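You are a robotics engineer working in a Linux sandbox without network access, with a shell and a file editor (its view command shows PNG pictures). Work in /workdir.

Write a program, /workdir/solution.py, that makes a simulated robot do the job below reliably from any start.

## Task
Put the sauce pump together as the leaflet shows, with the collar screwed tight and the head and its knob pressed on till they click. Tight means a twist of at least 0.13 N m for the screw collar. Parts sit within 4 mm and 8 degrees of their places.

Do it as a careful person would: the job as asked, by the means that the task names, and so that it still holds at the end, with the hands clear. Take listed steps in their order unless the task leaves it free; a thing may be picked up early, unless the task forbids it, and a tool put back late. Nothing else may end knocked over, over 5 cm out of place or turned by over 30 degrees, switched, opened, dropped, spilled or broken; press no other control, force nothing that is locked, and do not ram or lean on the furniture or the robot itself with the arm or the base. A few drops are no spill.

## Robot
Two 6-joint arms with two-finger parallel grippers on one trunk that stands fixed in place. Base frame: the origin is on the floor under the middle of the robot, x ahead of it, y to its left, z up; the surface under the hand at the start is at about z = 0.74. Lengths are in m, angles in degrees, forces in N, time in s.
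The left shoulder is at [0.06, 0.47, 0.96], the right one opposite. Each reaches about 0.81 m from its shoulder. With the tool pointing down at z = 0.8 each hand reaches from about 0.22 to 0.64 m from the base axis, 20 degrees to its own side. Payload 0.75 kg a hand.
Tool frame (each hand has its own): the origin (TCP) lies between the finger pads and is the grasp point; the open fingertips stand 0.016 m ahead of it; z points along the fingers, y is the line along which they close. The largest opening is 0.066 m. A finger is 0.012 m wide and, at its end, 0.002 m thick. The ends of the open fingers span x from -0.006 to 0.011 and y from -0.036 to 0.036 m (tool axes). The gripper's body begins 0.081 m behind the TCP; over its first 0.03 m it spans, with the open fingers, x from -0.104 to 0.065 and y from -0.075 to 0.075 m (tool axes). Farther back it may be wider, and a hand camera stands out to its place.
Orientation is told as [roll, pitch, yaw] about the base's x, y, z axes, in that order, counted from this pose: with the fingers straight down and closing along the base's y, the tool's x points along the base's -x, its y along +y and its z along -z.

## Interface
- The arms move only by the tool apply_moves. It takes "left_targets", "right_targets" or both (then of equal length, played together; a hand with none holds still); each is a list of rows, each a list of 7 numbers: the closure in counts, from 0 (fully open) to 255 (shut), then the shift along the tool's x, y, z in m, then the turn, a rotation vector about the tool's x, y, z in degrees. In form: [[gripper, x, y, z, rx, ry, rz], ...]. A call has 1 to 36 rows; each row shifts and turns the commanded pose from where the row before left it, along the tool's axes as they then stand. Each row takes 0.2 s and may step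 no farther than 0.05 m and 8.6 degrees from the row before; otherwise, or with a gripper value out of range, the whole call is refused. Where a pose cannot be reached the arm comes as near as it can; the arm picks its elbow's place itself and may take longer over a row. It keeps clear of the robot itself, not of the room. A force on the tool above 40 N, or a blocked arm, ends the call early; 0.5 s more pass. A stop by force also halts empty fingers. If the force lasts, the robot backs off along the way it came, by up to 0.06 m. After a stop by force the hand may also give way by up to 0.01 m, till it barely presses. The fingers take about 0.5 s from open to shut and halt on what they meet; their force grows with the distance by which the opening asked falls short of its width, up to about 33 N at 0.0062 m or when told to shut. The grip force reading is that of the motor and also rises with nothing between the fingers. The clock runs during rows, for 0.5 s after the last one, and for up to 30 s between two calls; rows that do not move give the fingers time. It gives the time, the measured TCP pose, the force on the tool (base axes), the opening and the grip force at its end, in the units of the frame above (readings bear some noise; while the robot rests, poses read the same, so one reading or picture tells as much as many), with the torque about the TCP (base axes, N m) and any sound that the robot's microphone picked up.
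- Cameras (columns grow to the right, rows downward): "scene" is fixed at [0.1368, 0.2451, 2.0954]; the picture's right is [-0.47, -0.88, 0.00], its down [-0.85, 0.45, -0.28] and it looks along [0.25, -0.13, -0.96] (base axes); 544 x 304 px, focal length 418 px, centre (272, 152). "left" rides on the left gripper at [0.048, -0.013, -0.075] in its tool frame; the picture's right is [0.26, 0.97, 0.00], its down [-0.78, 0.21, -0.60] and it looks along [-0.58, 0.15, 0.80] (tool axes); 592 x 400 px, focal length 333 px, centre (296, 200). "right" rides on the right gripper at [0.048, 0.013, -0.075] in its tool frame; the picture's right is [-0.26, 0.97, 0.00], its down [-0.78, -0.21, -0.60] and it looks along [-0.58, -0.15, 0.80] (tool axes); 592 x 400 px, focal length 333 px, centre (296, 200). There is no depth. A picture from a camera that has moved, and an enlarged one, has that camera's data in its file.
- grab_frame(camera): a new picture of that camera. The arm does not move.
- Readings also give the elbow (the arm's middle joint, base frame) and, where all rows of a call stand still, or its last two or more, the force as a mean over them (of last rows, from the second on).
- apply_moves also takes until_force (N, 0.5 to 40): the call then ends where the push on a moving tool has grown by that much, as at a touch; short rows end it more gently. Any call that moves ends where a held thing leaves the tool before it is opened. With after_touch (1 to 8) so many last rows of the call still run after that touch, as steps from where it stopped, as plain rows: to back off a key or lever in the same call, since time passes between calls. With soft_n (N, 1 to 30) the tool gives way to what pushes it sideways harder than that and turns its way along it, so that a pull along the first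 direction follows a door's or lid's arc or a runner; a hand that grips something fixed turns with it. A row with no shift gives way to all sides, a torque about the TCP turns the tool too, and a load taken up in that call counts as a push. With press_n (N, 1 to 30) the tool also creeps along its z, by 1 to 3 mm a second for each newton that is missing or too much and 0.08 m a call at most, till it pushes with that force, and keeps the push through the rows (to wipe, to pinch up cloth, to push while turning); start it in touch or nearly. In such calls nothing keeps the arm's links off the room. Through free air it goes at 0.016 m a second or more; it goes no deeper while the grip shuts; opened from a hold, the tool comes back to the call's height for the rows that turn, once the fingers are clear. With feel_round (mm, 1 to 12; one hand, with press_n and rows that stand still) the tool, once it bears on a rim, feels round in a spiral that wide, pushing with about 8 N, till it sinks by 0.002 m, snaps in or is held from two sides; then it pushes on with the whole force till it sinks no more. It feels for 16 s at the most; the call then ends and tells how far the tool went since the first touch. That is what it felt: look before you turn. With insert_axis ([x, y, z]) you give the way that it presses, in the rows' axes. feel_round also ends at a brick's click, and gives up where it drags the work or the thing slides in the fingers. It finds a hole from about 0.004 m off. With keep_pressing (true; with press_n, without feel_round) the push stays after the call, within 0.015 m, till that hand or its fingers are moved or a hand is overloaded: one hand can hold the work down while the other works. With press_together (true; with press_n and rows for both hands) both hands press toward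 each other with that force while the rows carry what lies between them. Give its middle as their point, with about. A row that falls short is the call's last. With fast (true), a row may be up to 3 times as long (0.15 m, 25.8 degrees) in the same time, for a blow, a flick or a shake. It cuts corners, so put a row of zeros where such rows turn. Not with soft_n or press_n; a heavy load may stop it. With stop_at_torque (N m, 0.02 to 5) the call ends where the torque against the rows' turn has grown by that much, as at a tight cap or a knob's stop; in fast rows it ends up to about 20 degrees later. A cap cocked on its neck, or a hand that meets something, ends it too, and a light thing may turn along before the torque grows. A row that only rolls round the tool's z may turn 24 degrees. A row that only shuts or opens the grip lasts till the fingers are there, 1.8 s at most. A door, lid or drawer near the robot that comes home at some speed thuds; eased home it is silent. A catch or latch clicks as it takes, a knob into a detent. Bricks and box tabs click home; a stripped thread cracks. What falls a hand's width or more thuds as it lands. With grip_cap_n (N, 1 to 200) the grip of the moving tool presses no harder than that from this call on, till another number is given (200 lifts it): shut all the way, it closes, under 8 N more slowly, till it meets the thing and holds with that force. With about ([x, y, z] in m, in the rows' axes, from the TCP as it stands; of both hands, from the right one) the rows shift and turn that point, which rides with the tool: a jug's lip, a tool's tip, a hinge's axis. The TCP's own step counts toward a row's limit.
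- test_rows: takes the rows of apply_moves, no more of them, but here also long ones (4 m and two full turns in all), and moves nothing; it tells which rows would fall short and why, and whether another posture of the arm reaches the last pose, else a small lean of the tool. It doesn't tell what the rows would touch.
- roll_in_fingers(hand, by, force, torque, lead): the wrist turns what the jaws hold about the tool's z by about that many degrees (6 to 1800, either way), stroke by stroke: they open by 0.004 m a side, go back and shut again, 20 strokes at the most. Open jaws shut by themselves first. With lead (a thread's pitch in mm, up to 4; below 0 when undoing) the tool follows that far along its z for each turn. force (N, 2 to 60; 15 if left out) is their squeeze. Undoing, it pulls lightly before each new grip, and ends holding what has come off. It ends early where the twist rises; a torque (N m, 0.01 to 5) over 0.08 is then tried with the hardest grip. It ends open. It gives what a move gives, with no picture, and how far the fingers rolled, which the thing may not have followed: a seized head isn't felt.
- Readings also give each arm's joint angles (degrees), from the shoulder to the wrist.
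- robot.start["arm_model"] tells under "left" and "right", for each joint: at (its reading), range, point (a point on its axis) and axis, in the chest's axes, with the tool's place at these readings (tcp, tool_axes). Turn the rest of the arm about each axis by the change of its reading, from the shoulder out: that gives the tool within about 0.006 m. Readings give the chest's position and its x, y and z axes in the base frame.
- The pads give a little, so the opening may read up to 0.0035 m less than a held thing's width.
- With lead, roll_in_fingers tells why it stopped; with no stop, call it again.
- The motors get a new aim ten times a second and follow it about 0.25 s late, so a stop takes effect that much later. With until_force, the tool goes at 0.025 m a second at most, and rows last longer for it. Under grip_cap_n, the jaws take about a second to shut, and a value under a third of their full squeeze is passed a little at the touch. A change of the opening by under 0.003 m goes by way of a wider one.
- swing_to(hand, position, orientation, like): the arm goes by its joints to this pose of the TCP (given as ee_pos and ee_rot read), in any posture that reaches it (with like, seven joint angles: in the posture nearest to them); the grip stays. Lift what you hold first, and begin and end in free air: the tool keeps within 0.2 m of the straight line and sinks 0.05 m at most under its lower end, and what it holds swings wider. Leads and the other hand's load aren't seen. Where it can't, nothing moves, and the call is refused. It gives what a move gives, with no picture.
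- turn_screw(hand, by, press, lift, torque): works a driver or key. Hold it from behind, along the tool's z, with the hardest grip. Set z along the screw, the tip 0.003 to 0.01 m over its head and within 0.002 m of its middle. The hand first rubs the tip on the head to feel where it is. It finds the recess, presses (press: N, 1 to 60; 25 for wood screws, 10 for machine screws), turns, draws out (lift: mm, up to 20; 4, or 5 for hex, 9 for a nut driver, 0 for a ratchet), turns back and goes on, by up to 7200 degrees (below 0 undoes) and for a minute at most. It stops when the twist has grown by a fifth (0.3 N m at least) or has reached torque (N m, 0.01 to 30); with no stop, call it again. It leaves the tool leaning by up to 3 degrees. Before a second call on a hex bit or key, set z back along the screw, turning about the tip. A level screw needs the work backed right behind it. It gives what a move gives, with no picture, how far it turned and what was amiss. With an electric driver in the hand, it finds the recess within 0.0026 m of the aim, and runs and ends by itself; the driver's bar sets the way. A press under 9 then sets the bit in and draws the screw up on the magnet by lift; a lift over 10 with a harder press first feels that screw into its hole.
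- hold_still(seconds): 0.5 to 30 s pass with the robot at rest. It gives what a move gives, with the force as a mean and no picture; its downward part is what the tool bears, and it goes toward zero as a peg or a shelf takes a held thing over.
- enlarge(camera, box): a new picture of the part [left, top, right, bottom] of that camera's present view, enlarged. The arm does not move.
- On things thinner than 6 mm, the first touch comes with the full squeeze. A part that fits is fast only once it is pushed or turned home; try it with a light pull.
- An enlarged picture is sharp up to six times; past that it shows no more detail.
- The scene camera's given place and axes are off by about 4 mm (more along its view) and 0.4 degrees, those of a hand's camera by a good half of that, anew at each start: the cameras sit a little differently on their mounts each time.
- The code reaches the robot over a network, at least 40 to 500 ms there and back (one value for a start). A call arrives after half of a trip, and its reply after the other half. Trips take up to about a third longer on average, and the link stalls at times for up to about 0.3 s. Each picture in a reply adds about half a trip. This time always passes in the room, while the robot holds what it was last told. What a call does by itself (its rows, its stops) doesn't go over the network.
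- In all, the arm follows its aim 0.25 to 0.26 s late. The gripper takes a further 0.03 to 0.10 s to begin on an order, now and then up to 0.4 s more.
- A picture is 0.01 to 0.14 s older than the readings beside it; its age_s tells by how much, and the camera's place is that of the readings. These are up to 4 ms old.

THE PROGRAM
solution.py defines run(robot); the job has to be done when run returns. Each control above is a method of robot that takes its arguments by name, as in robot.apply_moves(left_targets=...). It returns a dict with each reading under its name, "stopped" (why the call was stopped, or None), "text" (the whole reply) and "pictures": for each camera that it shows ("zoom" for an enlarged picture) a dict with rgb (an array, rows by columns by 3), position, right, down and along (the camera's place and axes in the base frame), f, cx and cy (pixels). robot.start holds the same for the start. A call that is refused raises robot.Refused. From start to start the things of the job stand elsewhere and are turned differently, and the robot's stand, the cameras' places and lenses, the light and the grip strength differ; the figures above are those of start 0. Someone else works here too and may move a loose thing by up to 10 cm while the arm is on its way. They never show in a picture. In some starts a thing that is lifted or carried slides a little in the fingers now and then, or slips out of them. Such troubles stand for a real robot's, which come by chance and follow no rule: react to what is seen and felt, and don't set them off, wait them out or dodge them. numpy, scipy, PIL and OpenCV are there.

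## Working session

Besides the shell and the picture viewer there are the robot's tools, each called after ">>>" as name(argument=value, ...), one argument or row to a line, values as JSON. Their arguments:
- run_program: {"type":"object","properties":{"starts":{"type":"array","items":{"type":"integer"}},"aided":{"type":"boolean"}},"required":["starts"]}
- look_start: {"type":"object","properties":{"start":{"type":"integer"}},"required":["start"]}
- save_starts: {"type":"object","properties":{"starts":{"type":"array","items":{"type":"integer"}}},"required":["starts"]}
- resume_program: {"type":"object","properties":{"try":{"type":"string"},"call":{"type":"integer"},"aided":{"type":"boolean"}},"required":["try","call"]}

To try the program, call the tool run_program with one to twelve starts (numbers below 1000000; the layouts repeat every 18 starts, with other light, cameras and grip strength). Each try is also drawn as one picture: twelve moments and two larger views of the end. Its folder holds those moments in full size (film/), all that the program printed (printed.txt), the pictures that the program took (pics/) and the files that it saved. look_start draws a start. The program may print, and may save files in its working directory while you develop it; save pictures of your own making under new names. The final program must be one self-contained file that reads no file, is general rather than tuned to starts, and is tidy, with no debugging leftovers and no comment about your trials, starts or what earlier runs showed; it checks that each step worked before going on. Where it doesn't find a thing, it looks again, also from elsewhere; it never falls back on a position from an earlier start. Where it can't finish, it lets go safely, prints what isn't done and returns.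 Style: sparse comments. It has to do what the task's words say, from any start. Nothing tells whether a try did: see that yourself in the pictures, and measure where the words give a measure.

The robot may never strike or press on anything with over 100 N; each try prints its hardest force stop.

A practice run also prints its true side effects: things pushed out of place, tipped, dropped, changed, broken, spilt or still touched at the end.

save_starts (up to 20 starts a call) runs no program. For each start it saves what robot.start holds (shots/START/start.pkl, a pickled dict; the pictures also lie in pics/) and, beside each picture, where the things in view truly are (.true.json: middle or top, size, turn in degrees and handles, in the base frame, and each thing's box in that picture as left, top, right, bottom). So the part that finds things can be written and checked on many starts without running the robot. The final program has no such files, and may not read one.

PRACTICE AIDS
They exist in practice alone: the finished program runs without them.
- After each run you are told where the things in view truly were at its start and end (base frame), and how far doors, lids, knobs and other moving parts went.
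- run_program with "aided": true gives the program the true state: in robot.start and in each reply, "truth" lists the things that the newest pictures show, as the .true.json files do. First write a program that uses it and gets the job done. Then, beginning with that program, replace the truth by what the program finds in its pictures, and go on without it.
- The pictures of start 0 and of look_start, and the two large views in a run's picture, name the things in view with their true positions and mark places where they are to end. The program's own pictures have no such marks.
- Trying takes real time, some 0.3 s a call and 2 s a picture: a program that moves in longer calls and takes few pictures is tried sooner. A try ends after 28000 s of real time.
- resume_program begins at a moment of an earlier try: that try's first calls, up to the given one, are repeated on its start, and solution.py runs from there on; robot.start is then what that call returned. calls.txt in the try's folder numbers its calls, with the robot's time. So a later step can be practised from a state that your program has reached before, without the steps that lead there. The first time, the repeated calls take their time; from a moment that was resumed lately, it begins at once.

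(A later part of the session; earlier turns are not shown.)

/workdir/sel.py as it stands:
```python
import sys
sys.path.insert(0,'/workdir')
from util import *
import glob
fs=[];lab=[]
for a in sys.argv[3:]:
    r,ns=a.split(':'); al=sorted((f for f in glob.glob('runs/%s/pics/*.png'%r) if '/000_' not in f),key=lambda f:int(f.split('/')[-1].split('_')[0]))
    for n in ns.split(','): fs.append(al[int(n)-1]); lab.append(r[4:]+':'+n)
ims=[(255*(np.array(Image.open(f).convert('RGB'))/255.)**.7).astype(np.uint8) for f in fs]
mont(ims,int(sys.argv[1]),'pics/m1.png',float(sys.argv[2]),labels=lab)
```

```bash
cd /workdir; cat src/f_plan.py; cat src/e_find.py
```

```text
# ---------------------------------------------------------------- planning

# Height at which a part is gripped, how far ahead of the TCP that lies, and its width there.
GRIPS = {"barrel": (0.1065, 0.010, 0.0316), "ball": (0.008, 0.0115, 0.016), "spring": (0.052, 0.008, 0.022),
         "plunger": (0.085, 0.008, 0.012), "collar": (0.019, 0.004, 0.058), "head": (0.018, 0.005, 0.03),
         "knob": (0.012, 0.0105, 0.04)}
# What a part goes into or onto, and its height over the crock's foot when it is let go.
SEATS = {"barrel": ("crock", 0.016), "ball": ("barrel", 0.131), "spring": ("barrel", 0.097),
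         "plunger": ("barrel", 0.091), "collar": ("plunger", 0.1), "head": ("plunger", 0.171), "knob": ("head", 0.198)}
HOVER = 0.022
NO_WAY = (np.inf, None, None)


def posture_cost(q):
    if not allowed(q):
        return np.inf
    margin = np.minimum(q - JOINT_LOW, JOINT_HIGH - q) / [15, 15, 28, 20, 26, 20]
    return (q[3] / 90) ** 2 + (q[5] / 120) ** 2 + 4 * (np.maximum(1 - margin, 0) ** 2).sum()


def open_gap(name):
    return min(GRIPS[name][2] + 0.02, OPENING)


def holds(thing):
    """Ways to have the part in the fingers, as its pose in the tool's frame."""
    height, ahead, _ = GRIPS[thing.name]
    azimuths = (-48, -32, -16, 0, 16, 32, 48, 156, 168, 180, 192, 204) if thing.name == "head" else (0,)
    tilts, rolls = [10, 20, 27, 32, 37, 42, 47, 52, 58, 65], [0]
    if thing.axis[2] < 0.7:
        tilts, rolls = tilts + [72, 78, 84, 90], [0, 180]
    return [Thing(thing.name, ahead * UP - height * R[2], R.T)
            for tilt, azimuth, roll in product(tilts, azimuths, rolls)
            for R in [tilted(azimuth, tilt) @ spin(2, roll)]]


def alike(thing):
    """The poses that can't be told from this one."""
    if thing.name == "head":
        return [thing]
    return [Thing(thing.name, thing.p, thing.R @ spin(2, yaw)) for yaw in range(0, 360, 10)]


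class Room:
    """What a hand must keep clear of: things, hands, the table, the leaflet, the dish, the wall, the robot's stand."""

    def __init__(self, table, things, hands=()):
        self.table = table
        self.points = np.concatenate([t.at(t.shape.cloud) for t in things] + [hand.cloud() for hand in hands])

    def clearance(self, hand, held=None):
        X = hand.corners()
        X = X[(X - hand.p) @ hand.R[:, 2] < 0]
        clear = hand.distance(self.points[norm(self.points - hand.p + 0.1 * hand.R[:, 2]) < 0.2])
        if held:
            load = held.moved(hand.p, hand.R)
            P, radius = load.own(self.points), norm(load.shape.corners[:, :2]).max()
            half = load.shape.height / 2
            clear = min(clear, np.maximum(norm(P[:, :2]) - radius, abs(P[:, 2] - half) - half).min())
            X = np.r_[X, load.at(load.shape.corners)]
        (x, y, z), board = X.T, self.table.board
        return min(clear, (z - self.table.height(X)).min(), (board[0] + 0.175 + 0.3 * (z - TABLE_Z) - x).min(),
                   (0.63 - y).min(), np.maximum(x - 0.188, z - 0.833).min(),
                   np.maximum(y - board[1] + 0.4, z - 0.78).min())

    def tool_for(self, thing, held, R):
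        """Where the TCP goes for this hold, kept up off the table, and by how much it had to be raised."""
        point = GRIPS[thing.name][0] * UP
        p = thing.at(point) - R @ held.at(point)
        tips = p + np.array(box((-0.005, 0.005), np.array([-0.5, 0.5]) * open_gap(thing.name), (0.016,))) @ R.T
        raised = max((self.table.height(tips) + 0.0025 - tips[:, 2]).max(), 0)
        return p + raised * UP, raised

    def handle(self, arm, held, poses, rise=0.05):
        """The best way to have the hand at one of the part's poses, with room to come and go: cost, pose, tool axes."""
        options = []
        for pose in poses:
            R = pose.R @ held.R.T
            if abs(R[2, 1]) < 0.5 and R[2, 2] < 0:
                p, raised = self.tool_for(pose, held, R)
                cost = posture_cost(arm.solve(p, R)) if raised < 0.005 else np.inf
                options.append((cost + 200 * raised + 20 * R[2, 1] ** 2, pose, p, R))
        best = NO_WAY
        for cost, pose, p, R in sorted(options, key=first):
            if cost >= best[0]:
                break
            stops = [p, p + rise * UP, p - 0.05 * R[:, 2] + 0.01 * UP]
            cost += sum(posture_cost(arm.solve(stop, R)) for stop in stops[1:]) / 4
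            if cost < best[0]:
                clear = min(self.clearance(Hand(arm.side, stop, R, open_gap(pose.name))) for stop in stops)
                if clear > 0.003:
                    best = min(best, (cost + 4 * max(1 - clear / 0.022, 0) ** 2, pose, R), key=first)
        return best


class Planner:
    """Chooses the arm and the hold for a part and, where one move won't do, a place to set it down in between."""

    def __init__(self, table, arms):
        self.table, self.arms = table, arms
        self.front, self.failed = 180, []

    def room(self, name):
        """The surroundings of a part that is handled; the fingers come close to the pump's upper parts by design."""
        snug = {name} | {"barrel", "collar", "head"} & set(self.table.stack)
        return Room(self.table, [thing for thing in self.table.things.values() if thing.name not in snug])

    def seat(self, name):
        return Thing(name, self.table.things["crock"].p + SEATS[name][1] * UP, spin(2, self.front))

    def seating(self, arm, held, room):
        seat = self.seat(held.name)
        rise = self.table.things[SEATS[held.name][0]].top[2] + HOVER + 0.02 - seat.p[2]
        if held.name != "head":
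            return room.handle(arm, held, alike(seat), rise)
        turned = [(off, room.handle(arm, held, [seat.moved(0, spin(2, off), seat.p)], rise)) for off in range(-20, 21, 10)]
        return min([(cost + (off / 20) ** 2, pose, R) for off, (cost, pose, R) in turned], key=first)

    def waysides(self, name):
        """Upright poses on free patches of the board, the patches that both arms reach well first."""
        points = Room(self.table, self.table.others(name)).points[:, :2]
        spots = [spot for spot in self.table.bare if norm(points - spot[:2]).min() > 0.055]
        spots.sort(key=lambda spot: max(norm(spot - shoulder(side)) for side in (1, -1)))
        chosen = []
        for spot in spots:
            if all(norm(spot - other) > 0.05 for other in chosen):
                chosen.append(spot)
        poses = [Thing(name, spot, spin(2, yaw)) for spot in chosen[:12] for yaw in range(0, 360 if name == "head" else 1, 30)]
        return [pose for pose in poses if norm(points - pose.at(np.array([0.06, 0, 0]))[:2]).min() > 0.03 or name != "head"]

    def wayside(self, arm):
        """The best pose in which to set down what the arm holds."""
        room = self.room(arm.held.name)
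        cost, pose = min([(room.handle(arm, arm.held, alike(pose))[0], pose) for pose in self.waysides(arm.held.name)],
                         key=first, default=NO_WAY[:2])
        if cost == np.inf:
            raise Trouble("the %s can't be set down as it is held" % arm.held.name)
        return pose

    def onward(self, arm):
        """Where to set down a part that can't go to its seat as it is held, or None if it can."""
        return None if self.seating(arm, arm.held, self.room(arm.held.name))[0] < np.inf else self.wayside(arm)

    def plan(self, thing):
        """Returns the arm, the hold, the tool's axes for the grip, and the pose to set it down in (None: its seat)."""
        room = self.room(thing.name)

        def feasible(ways):
            return [(way, arm, held) for way, arm, held in ways if way[0] < np.inf]

        def best(ways, poses):
            return min([(way[0] + room.handle(arm, held, poses)[0], arm, held, way[2]) for way, arm, held in ways],
                       key=first, default=NO_WAY)

        picks = [((cost + 3 * sum(name == thing.name and by is arm and norm(rotvec(R @ S.T)) < 0.2
                                  for name, by, S in self.failed), pose, R), arm, held)
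                 for (cost, pose, R), arm, held in feasible((room.handle(arm, held, alike(thing)), arm, held)
                                                            for arm in self.arms for held in holds(thing))]
        cost, *choice = min([(way[0] + self.seating(arm, held, room)[0], arm, held, way[2], None)
                             for way, arm, held in picks], key=first, default=NO_WAY)
        if cost > 6 and picks:
            upright = Thing(thing.name, thing.p)
            ends = feasible((self.seating(arm, held, room), arm, held) for arm in self.arms for held in holds(upright))
            for onward, pose in sorted([(best(ends, alike(pose))[0], pose) for pose in self.waysides(thing.name)], key=first):
                if onward + 2 >= cost < np.inf:
                    break
                there, *way = best(picks, alike(pose))
                if min(onward, 30) + there + 2 < cost:
                    cost, choice = min(onward, 30) + there + 2, [*way, pose]
        if cost == np.inf:
            raise Trouble("no way to grip the %s" % thing.name)
        self.cost = cost
        return choice


# ---------------------------------------------------------------- finding things

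def first(pair):
    return pair[0]


def scan(view, thing, shifts, others=()):
    """For each shift: how much of the thing shows its colour, less how much of its surroundings does."""
    inside, outside, eye = [], [], thing.own(view.p)
    step = 0.002 + thing.shape.size / 10
    P, _, N, _ = map(np.concatenate, zip(*[e for p in thing.shape.pieces for e in p.edges(eye, step)]))
    sight = unit(P - eye)
    P = P + 0.003 * unit(N - sight * (N * sight).sum(1)[:, None])
    rim = thing.at(P[~thing.shape.hides(P + sight * 2 * thing.shape.size, eye)])
    rim = rim[view.sees(rim)]
    for colour, P, N in thing.shape.skins:
        X, N = thing.at(P), N @ thing.R.T
        sight = unit(view.p - X)
        facing = (N * sight).sum(1)
        shows = facing > 0.3
        if colour == "chrome":
            colour, shows = "pale", shows & (2 * facing * N[:, 2] - sight[:, 2] > 0.1)
        X = (X + 0.0005 * N)[shows]
        X = X[unhidden(X, view.p, [thing, *others]) & view.sees(X)]
        for samples, points in ((inside, X[::len(X) // 80 + 1]), (outside, rim)):
            samples.append(view.at(view.likeness(colour), view.project(points + shifts[:, None])))
    inside, outside = np.concatenate(inside, 1), np.max(outside, 0)
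    return inside.sum(1) / max(inside.shape[1], 5) - 0.6 * outside.sum(1) / max(outside.shape[1], 5)


def lies(name):
    """The ways in which a part can lie on a flat surface, the usual one first."""
    def all_round(R, span=360):
        return [spin(2, yaw) @ R for yaw in range(0, span, 12)]

    upright, upturned, lying = [np.eye(3)], [spin(0, 180)], all_round(spin(1, 90))
    return {"crock": [upright], "ball": [upright],
            "barrel": [upright, all_round(spin(1, 85.8)), upturned],
            "spring": [upright, all_round(spin(1, 90), 180)],
            "plunger": [upright, all_round(spin(1, 94.2))],
            "collar": [upright, upturned, lying],
            "head": [all_round(np.eye(3)), all_round(spin(1, 8) @ spin(0, 90)),
                     all_round(spin(1, 8) @ spin(0, -90)), all_round(spin(1, 10) @ spin(0, 180))],
            "knob": [upright, upturned, lying]}[name]


class Table:
    """The board on the table, and what is known to stand there."""

    def __init__(self, board):
        self.board, self.things, self.stack = board, {}, ["crock"]
        self.mistaken, self.bare = [], []

    def beyond(self, X):
        """How far points lie outside the board's long and short edges."""
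        return abs((X[..., :2] - self.board[:2]) @ spin(2, self.board[2])[:2, :2]) - BOARD_HALF

    def height(self, X):
        return np.where(self.beyond(X).max(-1) < 0, BOARD_Z, TABLE_Z)

    def set_down(self, thing):
        X = thing.at(thing.shape.corners)
        return thing.moved(UP * (self.height(X) - X[:, 2]).max())

    def straddles(self, thing):
        """Whether it may be tipped over the board's edge."""
        cloud = thing.at(thing.shape.cloud)
        return self.beyond(cloud).max(1).min() < 0.002 and self.beyond(cloud.mean(0)).max() > -0.005

    def doubt(self, thing, shift=4):
        """How far the pose of a thing that rests here may be off."""
        if self.straddles(thing):
            return [shift, shift, 3, 8, 8, 8]
        lean = 0.3 if abs(thing.axis[2]) > 0.999 else 4
        return [shift, shift, 0.5 + lean / 3, lean, lean, 8]

    def leanings(self, thing):
        """The thing as it is and, at the board's edge, also tipped over that edge."""
        guesses = [thing]
        if self.straddles(thing):
            k = self.beyond(thing.middle).argmax()
            outward = spin(2, self.board[2])[:, k] * np.sign(thing.middle[k] - self.board[k])
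            guesses += [self.set_down(thing.moved(0, rot(np.cross(UP, outward) * np.radians(tip)), thing.middle))
                        for tip in (8, 16, 28)]
        return guesses

    def note(self, thing):
        """Keeps a thing's new pose; what is built on the crock goes along with it."""
        if thing.name == "crock" and "crock" in self.things:
            shift = (thing.p - self.things["crock"].p) * [1, 1, 0]
            self.things.update({n: t.moved(shift) for n, t in self.things.items() if n in self.stack})
        else:
            self.things[thing.name] = thing

    def others(self, name):
        return [thing for thing in self.things.values() if thing.name != name]

    def confirm(self, views, guesses, doubt=None):
        """Fits each guess to the pictures, and the best once more from all round. Returns its merit and pose."""
        def tried(guess):
            others = self.others(guess.name)
            (thing,), (share,) = fit(views, [(guess, guess.middle, self.doubt(guess) if doubt is None else doubt)], others)
            colour = np.mean([scan(view, thing, np.zeros((1, 3)), others)[0] for view in views])
            whole = max(view.sees(thing.at(thing.shape.cloud)).mean() for view in views)
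            faint = doubt is not None and thing.shape.pieces[-1].colour in ("chrome", "pale")
            return share * max(colour, 0.5 * faint) ** 0.5 * min(1, whole + 0.4), thing

        best = max(map(tried, guesses), key=first, default=(0, None))
        if best[0] > 0.2:
            best = max([best] + [tried(best[1].moved(around(0.002, 0, k * np.pi / 3))) for k in range(6)], key=first)
        return best

    def best_shift(self, view, thing, half, step):
        shifts = grid(half, step, np.eye(3)[:2])
        shifts[:, 2] = self.height(thing.middle + shifts) - thing.at(thing.shape.corners)[:, 2].min()
        score = scan(view, thing, shifts)
        score *= np.where(self.beyond(thing.middle + shifts)[:, 1] > 0.015, 0.6, 1)
        for name, spot in self.mistaken:
            score[norm(thing.middle + shifts - spot) < 0.02] *= 0.3 if name == thing.name else 1
        return score.max(), thing.moved(shifts[score.argmax()])

    def search(self, view, name, spots):
        """Looks for a part round the spots, in every way that it can lie. Returns the best find's merit and pose."""
        shape, best = SHAPES[name], (0, None)
        colour = view.likeness(shape.pieces[0].colour.replace("chrome", "pale"))
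        cell = grid(0.048, 0.002, np.eye(3)[:2]) + UP * 0.02
        spots = [spot for spot in spots if (view.at(colour, view.project(spot + cell)) > 0.7).sum() > 8]
        for lie in lies(name):
            peaks = [self.best_shift(view, self.set_down(Thing(name, spot - R @ shape.middle, R)), 0.04, 0.004)
                     for spot in spots for R in lie]
            guesses = []
            for _, thing in [peak for peak in sorted(peaks, key=first, reverse=True)[:6] if peak[0] > 0.15]:
                turned = [thing.moved(0, spin(2, yaw), thing.middle) for yaw in (0, -3, 3, -6, 6)[:len(lie)]]
                guesses += self.leanings(max((self.best_shift(view, t, 0.005, 0.001) for t in turned), key=first)[1])
            merit, thing = self.confirm([view], guesses)
            best = max(best, (merit * (1 if best[1] is None else 0.9), thing), key=first)
            if best[0] > 0.62:
                break
        return best

    def blank(self, view, thing):
        """Takes a thing's colours out of a picture, so that nothing else is found there."""
        hull = cv2.convexHull(view.project(thing.at(thing.shape.corners)).round().astype(np.int32))
        for colour in ("red", "blue", "black", "cream", "pale"):
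            cv2.fillConvexPoly(view.likeness(colour), hull, 0)

    def spots(self):
        return [np.array([self.board[0] + x, self.board[1] + y, BOARD_Z])
                for x in np.arange(-0.26, 0.15, 0.08) for y in np.arange(-0.4, 0.41, 0.08)]

    def find_bare(self, view):
        """Notes the patches of the board on which nothing shows."""
        r, g, b = cv2.split(view.rgb)
        green = (g - r > 0.04 * (g + r)) & (g > b)
        spots = np.append(self.board[:2], BOARD_Z) + grid(0.36, 0.02, np.eye(3)[:2])
        patch = grid(0.033, 0.003, np.eye(3)[:2])
        self.bare = [spot for spot in spots[self.beyond(spots).max(1) < -0.035]
                     if view.at(green, view.project(spot + patch)).mean() > 0.97]
```

```bash
cd /workdir; cat src/c_shapes.py; cat src/zdebug.py src/dbg.py
```

```text
# ---------------------------------------------------------------- shapes

def frame(axis):
    """Axes whose z is the given one, turned as little as may be from the base's."""
    turn = np.cross(UP, unit(axis))
    return rot((unit(turn) if norm(turn) > 1e-6 else np.eye(3)[0]) * np.radians(angle(UP, axis)))


def around(r, z, t):
    return np.stack(np.broadcast_arrays(r * np.cos(t), r * np.sin(t), z), -1)


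class Turned:
    """A body of revolution. Its outline is (radius, height) in mm, outward from the bottom, inward at the top."""

    def __init__(self, outline, colour, rings=(), base=(0, 0, 0), axis=UP, rough=0):
        self.outline = np.array(outline, float) / 1000
        self.colour, self.rings, self.rough = colour, rings, rough / 1000
        self.base, self.R = np.array(base) / 1000, frame(axis)
        self.section = np.zeros((640, 340), np.uint8)
        cv2.fillPoly(self.section, [np.round(self.outline * 5000 + [0, 5]).astype(np.int32)], 1)

    def holds(self, P):
        P = (P - self.base) @ self.R * 5000
        return self.section[np.clip(P[..., 2] + 5.5, 0, 639).astype(int),
                            np.minimum(np.hypot(P[..., 0], P[..., 1]) + 0.5, 339).astype(int)] > 0

    def faces(self):
        for a, b in zip(self.outline, np.roll(self.outline, -1, 0)):
            if a[0] or b[0]:
                yield a, b, unit([b[1] - a[1], a[0] - b[0]])

    def skin(self, step):
        """Points spread over the surface, and their normals."""
        P, N = [], []
        for a, b, n in self.faces():
            rows = max(round(norm(b - a) / step), 1)
            for k in range(rows):
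                r, z = a + (b - a) * (k + 0.5) / rows
                count = round(2 * np.pi * r * norm(b - a) / rows / step ** 2)
                t = (np.arange(count) + 0.38 * k) * 2 * np.pi / max(count, 1)
                P.append(around(r, z, t))
                N.append(around(*n, t))
        return np.concatenate(P) @ self.R.T + self.base, np.concatenate(N) @ self.R.T

    def edges(self, eye, step):
        """Points on the rims and on the sides' outline as seen from eye: tangents, normals, roughness."""
        eye, out = (eye - self.base) @ self.R, []
        for i in self.rings:
            corner = self.outline[i]
            t = np.linspace(0, 2 * np.pi, int(np.clip(2 * np.pi * corner[0] / step, 12, 90)), endpoint=False)
            way = unit(corner - self.outline[i - 1]) + unit(self.outline[(i + 1) % len(self.outline)] - corner)
            out.append((around(*corner, t), around(1, 0, t + np.pi / 2), around(*unit([way[1], -way[0]]), t), 0))
        for a, b, n in self.faces():
            reach = n[0] * norm(eye[:2])
            lean = a @ n - eye[2] * n[1]
            if reach > abs(lean) and norm(b - a) > 0.003:
                count = int(min(norm(b - a) / step + 1, 40))
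                r, z = (a + (b - a) * (np.arange(count)[:, None] + 0.5) / count).T
                for sign in (-1, 1):
                    t = np.full(count, np.arctan2(eye[1], eye[0]) + sign * np.arccos(lean / reach))
                    out.append((around(r, z, t), around(*unit(b - a), t), around(*n, t), self.rough))
        return [(P @ self.R.T + self.base, T @ self.R.T, N @ self.R.T, np.full(len(P), k)) for P, T, N, k in out]


class Ball(Turned):
    def __init__(self, radius, colour):
        t = np.linspace(0, np.pi, 11)
        super().__init__(radius * np.stack([np.sin(t).round(6), 1 - np.cos(t)], 1), colour)
        self.radius = radius / 1000

    def edges(self, eye, step):
        t = np.linspace(0, 2 * np.pi, 32, endpoint=False)
        sight = eye - self.radius * UP
        R, lean = frame(sight), self.radius / norm(sight)
        N = around(np.sqrt(1 - lean ** 2), lean, t) @ R.T
        return [(self.radius * (N + UP), around(1, 0, t + np.pi / 2) @ R.T, N, 0 * t)]


class Shape:
    """A part's pieces, about the z axis with the origin in the middle of its underside."""

    def __init__(self, *pieces):
        self.pieces = pieces
        corners = np.concatenate([around(*p.outline.T[:, :, None], np.arange(24) * np.pi / 12).reshape(-1, 3)
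                                  @ p.R.T + p.base for p in pieces])
        self.corners = corners
        self.height = corners[:, 2].max()
        self.middle = UP * self.height / 2
        self.size = norm(corners - self.middle).max()
        self.cloud = np.concatenate([p.skin(0.003 + self.size / 20)[0] for p in pieces])
        self.skins = [(p.colour, *p.skin(0.002 + self.size / 25)) for p in pieces]

    def holds(self, P):
        return np.any([p.holds(P) for p in self.pieces], 0)

    def hides(self, P, eye):
        d = unit(eye - P)
        mid = ((self.middle - P) * d).sum(1)
        half = self.size ** 2 - norm(P + d * mid[:, None] - self.middle) ** 2
        half = np.sqrt(np.maximum(half, 0))
        near, hidden = (half > 0) & (mid + half > 0), np.zeros(len(P), bool)
        first, last = np.maximum(mid - half, 0)[near, None], (mid + half)[near, None]
        s = first + (last - first) * np.linspace(0.03, 1, 48) ** 1.5
        hidden[near] = self.holds(P[near, None] + d[near, None] * s[..., None]).any(1)
        return hidden


SHAPES = {
    "crock": Shape(Turned([(0, 0), (57, 0), (59.8, 5), (60, 62), (57.2, 76), (23.4, 84.6), (24.15, 108), (17.5, 108),
                           (16.3, 106.8), (16.3, 4), (0, 4)], "cream", (4, 5, 6, 8))),
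    "barrel": Shape(Turned([(0, 0), (15.8, 0.6), (15.8, 92), (22.5, 92), (22.5, 96), (15.8, 96), (15.8, 112),
                            (13.5, 112), (12.8, 4), (0, 4)], "pale", (1, 3, 4, 5, 6, 7))),
    "ball": Shape(Ball(8, "blue")),
    "spring": Shape(Turned([(8.9, 0), (11.3, 0), (11.3, 60), (8.9, 60)], "pale", (0, 1, 2, 3), rough=4.4)),
    "plunger": Shape(Turned([(0, 0), (12, 0.3), (12, 17.6), (0, 17.6)], "black", (1, 2)),
                     Turned([(0, 17), (6, 17), (6, 99), (5, 100), (0, 100)], "chrome", (3,))),
    "collar": Shape(Turned([(24.5, 0), (29, 0), (29, 24.6), (21, 24.6), (21, 40.5), (19.5, 42), (6.9, 42),
                            (6.9, 37), (24.5, 21)], "black", (0, 1, 2, 3, 5, 6))),
    "head": Shape(Turned([(6, 0), (15, 0), (15, 26), (5, 26), (5, 35), (4, 36), (0, 36), (0, 17), (6, 17)],
                         "chrome", (0, 1, 2, 3, 5)),
                  Turned([(0, 0), (4.2, 0), (4.2, 55), (0, 55)], "chrome", base=(14, 0, 20.4), axis=(1, 0, 0)),
                  Turned([(0, 0), (4.2, 0), (4.2, 13), (0, 13)], "chrome", (2,), base=(69.5, 0, 21), axis=(2, 0, -3))),
    "knob": Shape(Turned([(5, 0), (20, 0), (20, 14.8), (12, 19.3), (0, 20.3), (0, 10), (5, 10)], "red", (0, 1, 2))),
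}


class Thing:
    """A part at a pose."""

    def __init__(self, name, p, R=np.eye(3)):
        self.name, self.shape = name, SHAPES[name]
        self.p, self.R = np.array(p, float), R

    def at(self, P):
        return self.p + P @ self.R.T

    def own(self, X):
        return (X - self.p) @ self.R

    def moved(self, shift=0, turn=np.eye(3), about=0):
        return Thing(self.name, about + turn @ (self.p - about) + shift, turn @ self.R)

    def turn_from(self, other):
        """The angle between two poses, as far as it shows."""
        return max(angle(self.R[:, k], other.R[:, k]) for k in {"head": (0, 2)}.get(self.name, (2,)))

    @property
    def axis(self):
        return self.R[:, 2]

    @property
    def middle(self):
        return self.at(self.shape.middle)

    @property
    def top(self):
        return self.at(2 * self.shape.middle)

    def edges(self, eye, step, others=()):
        """Edge points that show from eye, their tangents and their roughness."""
        P, T, N, rough = map(np.concatenate, zip(*[e for p in self.shape.pieces for e in p.edges(self.own(eye), step)]))
        clear = unhidden(self.at(P + 0.0005 * N), eye, [self, *others])
        return self.at(P[clear]), T[clear] @ self.R.T, rough[clear]


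def unhidden(X, eye, things):
    clear = np.ones(len(X), bool)
    for thing in things:
        clear[clear] = ~thing.shape.hides(thing.own(X[clear]), thing.own(eye))
    return clear


def box(x, y, z):
    return [(a, b, c) for a in x for b in y for c in z]


FINGER = np.array(box((-4.8, 4.8), (0, 2.2), (16,)) + box((-31,), (7, 20), (-58,)) + box((13,), (0, 18), (-20,))
                  + box((24,), (0, 32), (-42, -66)) + box((-25,), (7, 20), (-70,)))
CAMERA = box((65,), (-24, -2), (-80,)) + box((46, 54), (-24, -2), (-69, -92)) + box((18,), (-17, -9), (-78, -86))
HAND_PIECES = [np.array(corners) / 1000 for corners in (
    FINGER, FINGER * [1, -1, 1], box((-25, 18), (-74, 74), (-70, -97)), box((-32, 28), (-35, 35), (-97, -230)),
    box((-115, -30), (-25, 25), (-88, -135)), CAMERA)]
HAND_PLANES = np.array([np.resize(np.unique(ConvexHull(c).equations.round(6), axis=0), (16, 4)) for c in HAND_PIECES])
HAND_SPREAD = np.array([0.5, -0.5, 0, 0, 0, 0])


class Hand:
    """The room that a gripper takes up."""

    def __init__(self, side, p, R, gap, pieces=6):
        self.p, self.R, self.gap, self.pieces = p, R, gap, pieces
        self.axes = R * [1, side, 1]

    def corners(self):
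        spread = [c + [0, k * self.gap, 0] for c, k in zip(HAND_PIECES, HAND_SPREAD)]
        return self.p + np.concatenate(spread) @ self.axes.T

    def cloud(self):
        pieces = np.split(self.corners(), np.cumsum([len(c) for c in HAND_PIECES])[:-1])
        return np.concatenate([(c + (c[:, None] - c) * s).reshape(-1, 3) for c in pieces for s in (0.15, 0.4)])

    def beyond(self, X):
        planes = HAND_PLANES[:self.pieces]
        offset = planes[..., 3] - planes[..., 1] * HAND_SPREAD[:self.pieces, None] * self.gap
        return ((X - self.p) @ self.axes @ planes[..., :3].reshape(-1, 3).T).reshape(-1, *offset.shape) + offset

    def distance(self, X):
        return self.beyond(X).max(2).min(initial=1.0)

    def hides(self, X, eye, margin):
        a, b = self.beyond(X) - margin, self.beyond(eye) - margin
        s = a / (a - b + 1e-12)
        return (np.where(b < a, s, 0).max(2) < np.where(b < a, 1, s).min(2).clip(max=1)).any(1)


# ---------------------------------------------------------------- fitting

def match(view, thing, reach, others=(), pose=None):
    """Model edge points with the picture's edges nearest to them: point, pixel, normal, strength."""
    eye = pose[0] if pose else view.p
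    scale = view.scale(thing.middle)
    X, T, rough = thing.edges(eye, max(3 / scale, 0.001), others)
    seen = view.sees(X)
    found = [(X[k], *view.edges_near(X[k], T[k], max(reach * scale, 2), period, pose))
             for period in set(rough[seen]) for k in [seen & (rough == period)]]
    return [np.concatenate(column) for column in zip(*found)] if seen.sum() > 5 else None


def fit(views, loose, others=(), reaches=(0.002, 0.0015, 0.001)):
    """Moves things, and the cameras a little, till the models lie on the pictures' edges.

    loose holds (thing, pivot, doubt): how far, in mm and degrees, it may be off along and about the base's axes.
    Returns the things and, for each, the share of its edge that was found."""
    doubt = np.concatenate([d for _, _, d in loose] + [v.doubt for v in views])
    doubt = doubt * np.tile([0.001] * 3 + [np.pi / 180] * 3, len(doubt) // 6)
    x = np.zeros(len(doubt))

    def placed():
        d = (x * doubt).reshape(-1, 6)
        return ([t.moved(k[:3], rot(k[3:]), pivot) for (t, pivot, _), k in zip(loose, d)],
                [(v.p + k[:3], rot(k[3:]) @ v.R) for v, k in zip(views, d[len(loose):])])

    for reach in reaches:
        things, poses = placed()
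        rows, share = [], np.zeros((len(loose), 2))
        for i, thing in enumerate(things):
            pivot = loose[i][1] + (x * doubt)[6 * i:6 * i + 3]
            for j, (view, (eye, R)) in enumerate(zip(views, poses)):
                found = match(view, thing, reach, [*things[:i], *things[i + 1:], *others], (eye, R))
                if found is None:
                    continue
                X, u, n, strength = found
                D, scale = (X - eye) @ R, view.scale(thing.middle)
                noise = np.hypot(0.4, 0.00012 * scale)
                error = ((view.project(X, (eye, R)) - u) * n).sum(1) / noise
                pull = np.c_[n, -(n * D[:, :2]).sum(1) / D[:, 2]] @ R.T * view.f / D[:, 2:] / noise
                J = np.zeros((len(X), len(x) // 6, 6))
                J[:, i] = np.c_[pull, np.cross(X - pivot, pull)]
                J[:, len(loose) + j] = -np.c_[pull, np.cross(X - eye, pull)]
                rows.append((J.reshape(len(X), -1) * doubt, error, strength * min(1, 30 / len(X)),
                             np.full(len(X), max(reach * scale / noise / 4, 1.2))))
                share[i] += [(strength / (1 + (error / 3) ** 4)).sum(), len(X)]
        if not rows:
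            break
        J, error, weight, width = map(np.concatenate, zip(*rows))
        step = np.zeros(len(x))
        for ease in (3, 2, 1.4, 1, 1):
            w = weight / (1 + ((error + J @ step) / (ease * width)) ** 2) ** 2
            step = -np.linalg.solve((J.T * w) @ J + np.eye(len(x)), J.T @ (w * error) + x)
        x = x + step
    return placed()[0], share[:, 0] / np.maximum(share[:, 1], 20)


import traceback
VIEWS,SNAPS={},[]
def flat(t): return t and (t.name,t.p,t.R)
def say(job,*a):
    print('[%d p%d]'%(len(job.robot.log),job.robot.pics),*a,flush=True)
    SNAPS.append(dict(call=len(job.robot.log),pics=job.robot.pics,label=a[0],things=[flat(t) for t in job.things.values()],stack=list(job.table.stack),board=job.table.board,front=job.planner.front,
        arms=[dict(p=k.p,R=k.R,q=k.q,gap=k.gap,held=flat(k.held),errors=k.errors,mount_p=k.mount_p) for k in job.arms],truth=dict(job.robot.truth)))
_look=Arm.look
def look(s,*a):
    v=_look(s,*a); VIEWS[s.robot.pics]=(v,s.gain,s.name); return v
Arm.look=look
def keep():
    pickle.dump(({i:dict(p=v.p,R=v.R,f=v.f,centre=v.centre,doubt=v.doubt,gain=g,arm=n,hands=[(1 if h.axes[:,1]@h.R[:,1]>0 else -1,h.p,h.R,h.gap,h.pieces) for h in v.hands]) for i,(v,g,n) in VIEWS.items()},SNAPS),open('state.pkl','wb'))
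def tru(job,thing):
    t=job.robot.truth.get(thing.name)
    if t is None: return 'no truth'
    c=thing.middle+thing.R[:,0]*.033*(thing.name=='head')
    return 'err%s tilt %.0f/%.0f'%(mm(c-t['centre']),angle(thing.axis,UP),t['tilt'])+(' yaw %.0f/%.0f'%(heading(thing.R[:,0]),wrap(t['yaw']-90)) if thing.name=='head' else '')
def rel(job,a,b):
    T=job.robot.truth
    if a not in T or b not in T: return '?'
    def c(n):
        t=T[n]; s=np.radians(t['yaw']-90); return np.array(t['centre'])-.033*(n=='head')*np.array([np.cos(s),np.sin(s),0])
    return mm(c(a)-c(b))+' t%.0f'%T[a]['tilt']
Plain=Job
class Job(Plain):
    def survey(s):
        Plain.survey(s); say(s,'survey',' '.join(n[:3]+(mm(t.middle+t.R[:,0]*.033*(n=='head')-s.robot.truth[n]['centre']) if n in s.robot.truth else mm(t.middle)) for n,t in s.things.items()))
    def calibrate(s,arm):
        v=Plain.calibrate(s,arm); say(s,'cal',arm.name,np.round(s.misses,2),np.round(arm.errors[:6],1)); return v
    def travel(s,arm,q):
        Plain.travel(s,arm,q)
        if s.lack>.005: say(s,'  LACK %.0f'%(s.lack*1000))
    def sight(s,arm,name,earlier=()):
        v=Plain.sight(s,arm,name,earlier); say(s,' sight',name,arm.name,len(v),'%.2f'%s.merit,tru(s,s.things[name])); return v
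    def grasp(s,arm,thing,p,R):
        Plain.grasp(s,arm,thing,p,R); say(s,' grasp',thing.name,'tilt %.0f cost %.1f gap %.1f'%(angle(arm.held.axis,-UP),s.planner.cost,arm.gap*1000),np.round(arm.q))
    def find_in_hand(s,arm,views):
        b=arm.held; Plain.find_in_hand(s,arm,views); say(s,'  in hand',np.round(s.merit,2),mm(arm.held.middle-b.middle),'%.1f'%arm.held.turn_from(b))
    def measure(s,arm,views):
        Plain.measure(s,arm,views); n=arm.held.name; on=SEATS[n][0]
        say(s,' measure',np.round(s.shares,2),'tip',mm(arm.carried().p-s.things[on].top),'mid',mm(arm.carried().middle-s.things[on].middle),'t%.1f'%angle(arm.carried().axis,UP),'true',rel(s,n,on))
    def enter(s,arm):
        top=s.things[SEATS[arm.held.name][0]].top; a=arm.carried().p-top; r=Plain.enter(s,arm); say(s,' enter',r,mm(a),mm(arm.carried().p-top),arm.sounds); return r
    def lower(s,arm,R):
        try: Plain.lower(s,arm,R)
        finally: say(s,' lowered',arm.held.name,mm(arm.carried().p-s.planner.seat(arm.held.name).p),arm.reply[arm.name+'_wrist_force'],arm.sounds,'sep %.0f'%angle(s.pair[0][2],s.pair[1][2]))
    def inside(s,name):
        r=Plain.inside(s,name); say(s,'CHECK',name,r,'%.2f'%s.merit,'true',rel(s,name,'crock')); return r
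    def seated(s,name):
        s.high=0; r=None
        try: r=Plain.seated(s,name); return r
        finally: say(s,'CHECK',name,r,np.round(s.merit,2),'high %.1f'%(s.high*1000),'true',rel(s,name,'crock'),'crock %.2f'%s.crock_share,tru(s,s.things['crock']))
    ms=''
    def twisted(s,arm,stop): s.ms+=' %.2f'%arm.reply[arm.name+'_moment'][2]+'!'*bool(stop)
    def set_down(s,arm,goal):
        Plain.set_down(s,arm,goal); say(s,' set down',goal.name,goal.p)
    def widest_turn(s):
        r=Plain.widest_turn(s); say(s,' turn',r[0].name,np.round(r[1:])); return r
    def stroked(s,arm,merit,high):
        T=s.robot.truth
        say(s,' stroke %.2f high %.1f gap %.1f m'%(merit,high*1000,arm.gap*1000),s.ms,*([T['crock']['centre'][:2],T['crock']['yaw'],wrap(T['collar']['yaw']-T['crock']['yaw'])] if 'collar' in T else [])); s.ms=''
    def read_label(s,view):
        v=Plain.read_label(s,view); say(s,' front',v,np.round(s.ends),s.robot.truth.get('crock',{}).get('yaw'),s.robot.truth.get('collar',{}).get('yaw'),tru(s,s.things['crock'])); return v
    def spout_error(s):
        e=Plain.spout_error(s); say(s,' spout %.1f %.2f'%(e,s.merit),tru(s,s.things['head'])); return e
plain_run=run
def run(robot):
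    robot=Logged(robot); t0=_time.time(); c0=_time.process_time()
    try: plain_run(robot)
    except Exception: print(traceback.format_exc())
    finally:
        robot.save(); keep(); print('END calls',len(robot.log),'pics',robot.pics,'real %.0f cpu %.0f'%(_time.time()-t0,_time.process_time()-c0))


import pickle, time as _time, builtins
_out=open('dbg.txt','w')
def print(*a,**k): builtins.print(*a,file=_out,flush=True)
CAP=600
class Logged:
    def __init__(s,robot): s._r=robot; s.start=robot.start; s.Refused=robot.Refused; s.log=[]; s.truth={}; s.pics=0; s.note(robot.start)
    def note(s,r):
        for t in r.get('truth',[]): s.truth[t['name'].split()[-1]]=t
    def __getattr__(s,n):
        def f(**k):
            if len(s.log)>CAP: raise RuntimeError('CAP')
            try: r=getattr(s._r,n)(**k)
            except s.Refused as e: print('   REFUSED',n,e); raise
            s.log.append((n,k,{a:({c:{x:y for x,y in p.items() if x!='rgb'} for c,p in b.items()} if a=='pictures' else b) for a,b in r.items() if a!='text'}))
            s.note(r); s.pics+=len(r.get('pictures',{}))
            ex={a:b for a,b in r.items() if any(w in a for w in ('heard','reach','stopped ','short'))}
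            if ex: print('   [%d]'%len(s.log),str(ex)[:130])
            return r
        return f
    def save(s): pickle.dump(s.log,open('log.pkl','wb'))
    def T(s,n): t=s.truth[n]; return '%s %s yaw %s tilt %s'%(n,t['centre'],t['yaw'],t['tilt'])
np.set_printoptions(precision=4,suppress=True,linewidth=160,)
def mm(v): return '('+' '.join('%.1f'%x for x in np.ravel(v)*1000)+')'
```

```bash
cd /workdir; for s in 7 13; do echo "== $s"; grep -v "in hand\|LACK\|stopped in row" runs/033_start$s/dbg.txt | cut -c1-150 | awk '/sight collar/{f=1} f' | head -60; done
```

```text
== 7
[217 p68]  sight collar right 1 0.77 err(5.2 -5.8 -0.9) tilt 0/0
[219 p69]  sight collar right 2 0.67 err(5.1 -5.7 -1.5) tilt 0/0
[225 p69]  grasp collar tilt 10 cost 4.3 gap 57.1 [35. 27. 99.  3. 44.  5.]
[235 p70]  set down collar [ 0.4383 -0.0761  0.75  ]
[238 p71]  sight collar left 1 0.68 err(3.5 -6.8 -0.9) tilt 0/0
[240 p72]  sight collar left 2 0.67 err(4.2 -7.0 -2.4) tilt 0/0
[246 p72]  grasp collar tilt 32 cost 2.3 gap 56.6 [56. 52. 60.  2. 35. -8.]
[254 p75]  measure [0.8  0.67 0.82] tip (-3.4 2.9 21.9) mid (-3.1 3.2 92.9) t0.7 true (-2.0 3.0 93.0) t1
[262 p78]  measure [0.78 0.64 0.84] tip (-1.7 1.0 5.2) mid (-1.7 1.1 76.2) t0.2 true (-1.0 0.0 76.0) t0
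[265 p78]  enter True (0.9 0.5 5.0) (0.2 1.5 -11.9) 
[277 p78]  lowered collar (1.7 -1.0 4.1) [6.8, -7.2, 12.7]  sep 52
[283 p79] CHECK collar True 0.68 high 4.9 true (1.0 -2.0 73.0) t7 crock 0.68 err(3.6 -5.9 -0.5) tilt 0/0
[283 p79]  turn left [ 35.  21. -66.]
trouble: the collar is not where it was
[301 p91] survey cro(3.6 -5.9 -0.5) kno(4.1 -6.9 -7.3) hea(4.3 -6.7 -0.0) bar(2.7 -4.7 -0.5) plu(0.1 -4.1 -0.8) col(5.2 -3.3 -1.7)
[301 p91]  turn left [ 35.  21. -66.]
trouble: the collar is not where it was
[319 p103] survey cro(3.6 -5.9 -0.5) kno(4.1 -6.9 -7.3) hea(4.3 -6.7 -0.0) bar(2.7 -4.7 -0.5) plu(0.1 -4.1 -0.8) col(5.2 -3.3 -1.7)
[319 p103]  turn left [ 35.  21. -66.]
trouble: the collar is not where it was
[337 p115] survey cro(3.6 -5.9 -0.5) kno(4.1 -6.9 -7.3) hea(4.3 -6.7 -0.0) bar(2.7 -4.7 -0.5) plu(0.1 -4.1 -0.8) col(5.2 -3.3 -1.7)
[337 p115]  turn left [ 35.  21. -66.]
trouble: the collar is not where it was
not done: the collar is not where it was
END calls 343 pics 116 real 850 cpu 120
== 13
[232 p87]  sight collar left 1 0.80 err(3.6 8.0 -0.9) tilt 0/0
[234 p88]  sight collar left 2 0.77 err(3.1 8.1 -1.3) tilt 0/0
[239 p88]  grasp collar tilt 31 cost 2.7 gap 56.9 [ 28.  32.  97.  36.  37. -84.]
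[247 p91]  measure [0.78 0.67 0.8 ] tip (-4.7 -1.5 15.7) mid (-4.4 -1.4 86.6) t0.9 true (-4.0 -2.0 87.0) t1
[256 p94]  measure [0.78 0.66 0.82] tip (-0.6 -2.0 8.5) mid (-0.6 -1.8 79.5) t0.1 true (-1.0 -2.0 79.0) t0
[258 p94]  enter True (-0.2 -0.3 8.6) (-0.7 0.8 -13.4) 
[267 p94]  lowered collar (0.4 -0.4 4.3) [4.0, -3.5, 12.2]  sep 62
[273 p95] CHECK collar True 0.49 high 2.1 true (1.0 -2.0 72.0) t8 crock 0.67 err(3.5 8.4 -0.3) tilt 0/0
[273 p95]  turn left [ 35.  12. -75.]
trouble: the left arm does not reach
[285 p105] survey cro(3.5 8.4 -0.3) kno(3.7 8.1 0.1) hea(3.0 7.8 0.1) bar(2.7 9.9 -0.4) plu(0.1 11.9 -1.6) col(5.4 10.0 -3.2)
[285 p105]  turn left [ 35.  12. -75.]
trouble: the left arm does not reach
[295 p115] survey cro(3.5 8.4 -0.3) kno(3.7 8.1 0.1) hea(3.0 7.8 0.1) bar(2.7 9.9 -0.4) plu(0.1 11.9 -1.6) col(5.4 10.0 -3.2)
[295 p115]  turn left [ 35.  12. -75.]
trouble: the left arm does not reach
[305 p125] survey cro(3.5 8.4 -0.3) kno(3.7 8.1 0.1) hea(3.0 7.8 0.1) bar(2.7 9.9 -0.4) plu(0.1 11.9 -1.6) col(5.4 10.0 -3.2)
[305 p125]  turn left [ 35.  12. -75.]
trouble: the left arm does not reach
not done: the left arm does not reach
END calls 305 pics 125 real 813 cpu 113
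```

```bash
cd /workdir; cat lg.py; python3 lg.py 033_start7 262 282 | cut -c1-170; python3 lg.py 033_start13 256 270 | cut -c1-170;  python3 lg.py 033_start1 262 275 | cut -c1-170; python3 sel.py 2 1 033_start7:79,80 033_start13:95 033_start1:80
```

```text
import sys; exec(open('dev.py').read())
L=pickle.load(open('runs/%s/log.pkl'%sys.argv[1],'rb')); a,b=int(sys.argv[2]),int(sys.argv[3]); last={}
for i,(n,k,r) in enumerate(L):
    out=''
    for s in ('left','right'):
        if s+'_ee_pos' not in r: continue
        p=np.array(r[s+'_ee_pos']); q=np.delete(r[s+'_joint angles'],2)
        R=Rotation.from_euler("xyz",r[s+"_ee_rot"],degrees=True).as_matrix()@DOWN; qq=inverse(1 if s=='left' else -1,p,R)
        if qq is not None: q=qq
        if s in last and (s+'_targets' in k or norm(p-last[s][0])>.00025): out+=' %s%d dp%s dq %s F%s'%(s[0].upper(),len(k.get(s+'_targets',[])),mm(p-last[s][0]),np.round(q-last[s][1],2).tolist(),r[s+'_wrist_force'])
        last[s]=(p,q)
    if a<=i+1<=b: print(i+1,n[:5],r.get('time',''),out)
262 grab_  
263 apply 523.2  L4 dp(2.1 -1.3 1.5) dq [-0.04, -0.04, 0.11, 0.22, -0.99, -0.31] F[3.3, -2.2, 1.1] R0 dp(0.3 -0.2 -2.3) dq [-0.06, 0.18, 0.08, 0.1, -0.03, -0.13] F[-2.7, 
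264 apply 524.6  L4 dp(-1.0 1.1 -1.1) dq [0.03, 0.04, -0.07, -0.32, 0.6, 0.22] F[0.3, 0.6, -0.3] R0 dp(0.0 0.0 -0.3) dq [0.01, 0.08, -0.11, -0.07, 0.12, 0.14] F[-1.2, -2.
265 apply 525.9  L3 dp(0.0 0.5 -17.1) dq [-0.0, 1.66, 0.07, -0.16, -0.0, 0.03] F[-3.2, 2.9, -0.7]
266 apply 528.9  L12 dp(4.1 -2.9 -55.8) dq [-0.04, 4.28, 4.71, 2.1, -10.19, -2.19] F[1.2, -0.2, 1.4] R0 dp(0.0 0.3 -0.3) dq [0.03, 0.05, -0.03, -0.01, -0.03, 0.01] F[-1.6
267 apply 530.3  L4 dp(-0.2 -0.6 -0.4) dq [0.04, 0.04, 0.05, 0.15, -0.18, -0.18] F[0.4, -1.5, 0.5] R0 dp(0.0 0.0 -0.3) dq [-0.03, 0.07, -0.06, 0.08, 0.08, -0.06] F[-1.1, 
268 apply 531.8  L4 dp(-0.4 -0.4 -0.1) dq [0.07, -0.0, 0.03, -0.06, -0.03, 0.11] F[-1.2, 0.5, -1.8]
269 apply 533.2  L4 dp(0.0 -0.1 0.1) dq [0.04, -0.04, 0.1, -0.13, -0.19, 0.15] F[-0.4, -0.4, -1.2] R0 dp(0.0 -0.5 -0.2) dq [-0.03, -0.12, 0.25, 0.0, -0.15, -0.01] F[-1.9,
270 apply 534.6  L4 dp(-2.3 1.6 -4.2) dq [0.01, 0.05, 0.59, 0.08, -0.11, -0.06] F[-2.4, 1.6, -1.3]
271 apply 536.0  L4 dp(0.1 -0.2 0.3) dq [0.0, -0.02, 0.02, 0.06, -0.09, -0.05] F[-2.2, 0.9, -0.3]
272 apply 537.5  L4 dp(0.5 -0.3 0.8) dq [0.0, -0.01, -0.11, -0.04, 0.0, -0.03] F[0.9, 0.6, -0.6] R0 dp(0.1 0.3 -0.3) dq [0.02, 0.07, -0.07, -0.01, -0.01, 0.02] F[-1.4, -0
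273 apply 538.7  L3 dp(-0.4 0.6 -10.3) dq [-0.05, 1.07, -0.01, 0.2, -0.19, -0.1] F[-2.9, 3.0, 6.4]
274 apply 539.9  L2 dp(1.6 -1.4 -1.2) dq [-0.21, -0.12, 1.24, 2.21, -2.79, -2.27] F[0.3, -0.2, 13.2]
275 apply 540.9  L2 dp(-0.1 0.1 0.0) dq [0.08, -0.05, 0.1, -0.42, -0.14, 0.26] F[2.5, -2.4, 12.5]
276 apply 542.0  L2 dp(-1.3 1.2 -0.6) dq [0.01, -0.13, 0.19, -0.29, 0.3, 0.07] F[3.5, -2.7, 12.9]
277 apply 543.0  L2 dp(-0.2 0.2 -0.1) dq [-0.06, 0.01, -0.04, 0.3, 0.18, -0.57] F[6.8, -7.2, 12.7]
278 apply 543.8  L1 dp(0.0 0.2 0.5) dq [-0.01, -0.04, -0.09, -0.12, 0.21, 0.1] F[1.0, -1.1, -2.9]
279 apply 545.1  L3 dp(-0.5 0.2 0.0) dq [0.01, 0.02, -0.16, -0.11, 0.45, 0.1] F[-1.6, 1.1, -0.5]
280 apply 546.5  L4 dp(-5.0 5.6 41.4) dq [-0.21, -4.61, -0.94, -1.31, 5.73, 1.56] F[-1.2, 0.0, -3.6]
281 apply 547.7  L3 dp(-15.3 19.3 59.7) dq [-0.7, -7.92, 0.36, -1.33, 7.91, 1.38] F[2.3, -2.8, -0.6] R0 dp(0.0 0.2 -0.3) dq [0.02, 0.03, -0.0, 0.0, -0.04, -0.0] F[-1.3, -
282 apply 549.8  L0 dp(-0.2 0.7 0.6) dq [-0.08, -0.13, 0.07, 0.11, 0.09, -0.05] F[1.7, -1.3, -0.5] R6 dp(-29.7 23.0 -32.2) dq [7.85, -0.17, 3.09, -15.43, -4.18, 25.8] F[4
256 grab_  
257 apply 543.0  L4 dp(0.4 0.8 0.6) dq [0.02, 0.07, -0.31, -0.34, 0.43, 0.42] F[-2.6, 3.9, -0.8] R0 dp(-0.5 -0.2 -1.6) dq [0.02, 0.11, 0.06, 0.09, 0.08, -0.03] F[-0.4, -0
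258 apply 544.3  L3 dp(0.1 0.4 -22.1) dq [-0.04, 1.84, 0.24, 0.04, -0.17, -0.1] F[-4.1, 3.5, -0.6] R0 dp(-0.1 0.0 -0.3) dq [0.04, 0.05, -0.03, -0.08, 0.09, 0.08] F[0.1, -
259 apply 547.2  L11 dp(1.1 -5.0 -55.8) dq [-0.11, 1.83, 8.15, 1.14, -12.15, -1.14] F[1.3, -1.2, 1.6] R0 dp(-0.1 -0.1 -0.8) dq [0.01, 0.03, 0.1, -0.06, -0.07, 0.01] F[-0.
260 apply 548.7  L4 dp(0.7 0.2 -1.5) dq [-0.07, 0.12, 0.1, 0.06, -0.31, 0.08] F[-0.6, 0.2, -1.0] R0 dp(-0.1 -0.1 -0.3) dq [0.01, -0.01, 0.08, -0.02, -0.06, 0.04] F[-0.2, 
261 apply 550.2  L4 dp(0.0 1.8 -0.3) dq [0.01, 0.06, -0.26, -0.54, 0.79, 0.68] F[-4.6, 4.2, -1.1]
262 apply 551.8  L4 dp(0.7 -0.6 1.9) dq [-0.02, 0.05, -0.43, 0.04, 0.28, -0.04] F[-4.3, 6.1, -1.8]
263 apply 553.0  L3 dp(-0.9 1.0 -12.3) dq [-0.01, 1.05, 0.11, 0.03, -0.14, -0.02] F[-6.4, 6.5, 6.0]
264 apply 554.1  L2 dp(-0.2 -1.3 0.6) dq [0.01, -1.13, 2.78, 0.28, -3.82, -0.89] F[5.6, -5.3, 4.0]
265 apply 555.2  L2 dp(-0.1 0.1 -0.2) dq [-0.07, -0.12, 0.34, 0.32, -0.4, -0.36] F[-0.2, 1.6, 8.6]
266 apply 556.2  L2 dp(-1.4 1.6 -2.3) dq [0.11, 0.1, -0.01, -0.56, 0.7, 0.6] F[3.7, -3.6, 11.5]
267 apply 557.4  L2 dp(0.1 0.2 0.0) dq [-0.11, 0.01, -0.05, 0.45, 0.09, -0.17] F[4.0, -3.5, 12.2]
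268 apply 558.2  L1 dp(0.0 -0.1 0.5) dq [-0.03, -0.01, -0.09, 0.17, 0.11, -0.16] F[-2.9, 4.0, -1.4]
269 apply 559.5  L3 dp(-0.3 0.1 0.6) dq [-0.01, -0.03, -0.1, 0.13, 0.26, 0.05] F[-5.2, 3.8, -0.8]
270 apply 561.1  L4 dp(-4.5 7.3 36.5) dq [-0.04, -3.51, -1.04, -0.43, 5.54, 0.38] F[0.3, -0.5, -3.4]
262 grab_  
263 apply 511.7  L4 dp(0.0 -0.4 0.3) dq [0.04, 0.04, -0.12, -0.02, 0.08, 0.05] F[-1.5, 1.1, 0.2] R0 dp(-0.2 -0.2 -2.2) dq [0.0, 0.11, 0.17, 0.01, -0.07, -0.02] F[-0.1, 0.
264 apply 513.1  L4 dp(1.4 1.6 -1.5) dq [-0.01, -0.11, 0.55, -0.68, -0.77, 0.53] F[-2.3, 1.6, -1.5] R0 dp(-0.1 0.1 -0.4) dq [-0.01, -0.0, 0.08, 0.04, -0.11, -0.09] F[-0.4
265 apply 514.3  L3 dp(0.3 -0.1 -14.7) dq [0.01, 1.5, -0.03, -0.08, -0.07, -0.04] F[-1.4, 1.7, 1.1] R0 dp(-0.3 0.4 -0.3) dq [0.05, 0.06, -0.04, -0.04, -0.0, 0.07] F[0.0, 
266 apply 517.3  L12 dp(4.6 -2.0 -58.5) dq [-0.23, 3.93, 5.22, 1.11, -10.02, -1.14] F[-0.1, -1.8, 1.8] R0 dp(0.1 -0.1 -0.6) dq [-0.02, 0.0, 0.11, -0.02, -0.11, 0.03] F[-1
267 apply 518.6  L4 dp(-1.3 0.2 -1.2) dq [0.11, 0.01, 0.13, -0.23, 0.14, 0.28] F[0.5, 0.8, 0.1] R0 dp(0.0 0.0 -0.3) dq [-0.01, 0.06, -0.09, 0.08, 0.1, -0.07] F[-1.1, -0.7
268 apply 519.8  L3 dp(-0.8 1.2 -12.1) dq [-0.03, 1.19, 0.05, -0.05, -0.13, -0.09] F[-3.4, 1.5, 6.1]
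269 apply 520.8  L2 dp(0.4 0.3 0.0) dq [-0.06, -0.87, 2.13, 0.35, -3.16, -0.31] F[4.7, -1.6, 4.0]
270 apply 521.8  L2 dp(0.0 0.3 -0.2) dq [0.07, -0.11, 0.3, -0.39, -0.41, 0.43] F[0.4, 2.6, 12.6]
271 apply 522.8  L2 dp(0.1 0.0 -0.6) dq [-0.01, 0.02, 0.12, 0.03, -0.24, -0.04] F[-0.1, 2.2, 15.0]
272 apply 523.8  L2 dp(-0.7 0.6 -0.6) dq [-0.03, -0.06, 0.19, 0.13, 0.0, -0.67] F[4.0, -0.4, 18.1]
273 apply 524.6  L1 dp(-1.2 0.1 -0.6) dq [0.1, -0.05, 0.14, -0.17, 0.1, 0.13] F[1.7, -0.3, 5.1]
274 apply 525.8  L3 dp(-0.4 0.5 -0.8) dq [-0.04, -0.05, 0.25, 0.14, -0.2, -0.06] F[1.2, -0.4, -0.8]
275 apply 527.1  L4 dp(-5.8 4.4 36.6) dq [0.01, -3.7, -1.36, -0.52, 5.86, 0.51] F[0.6, 0.0, -2.8]
```

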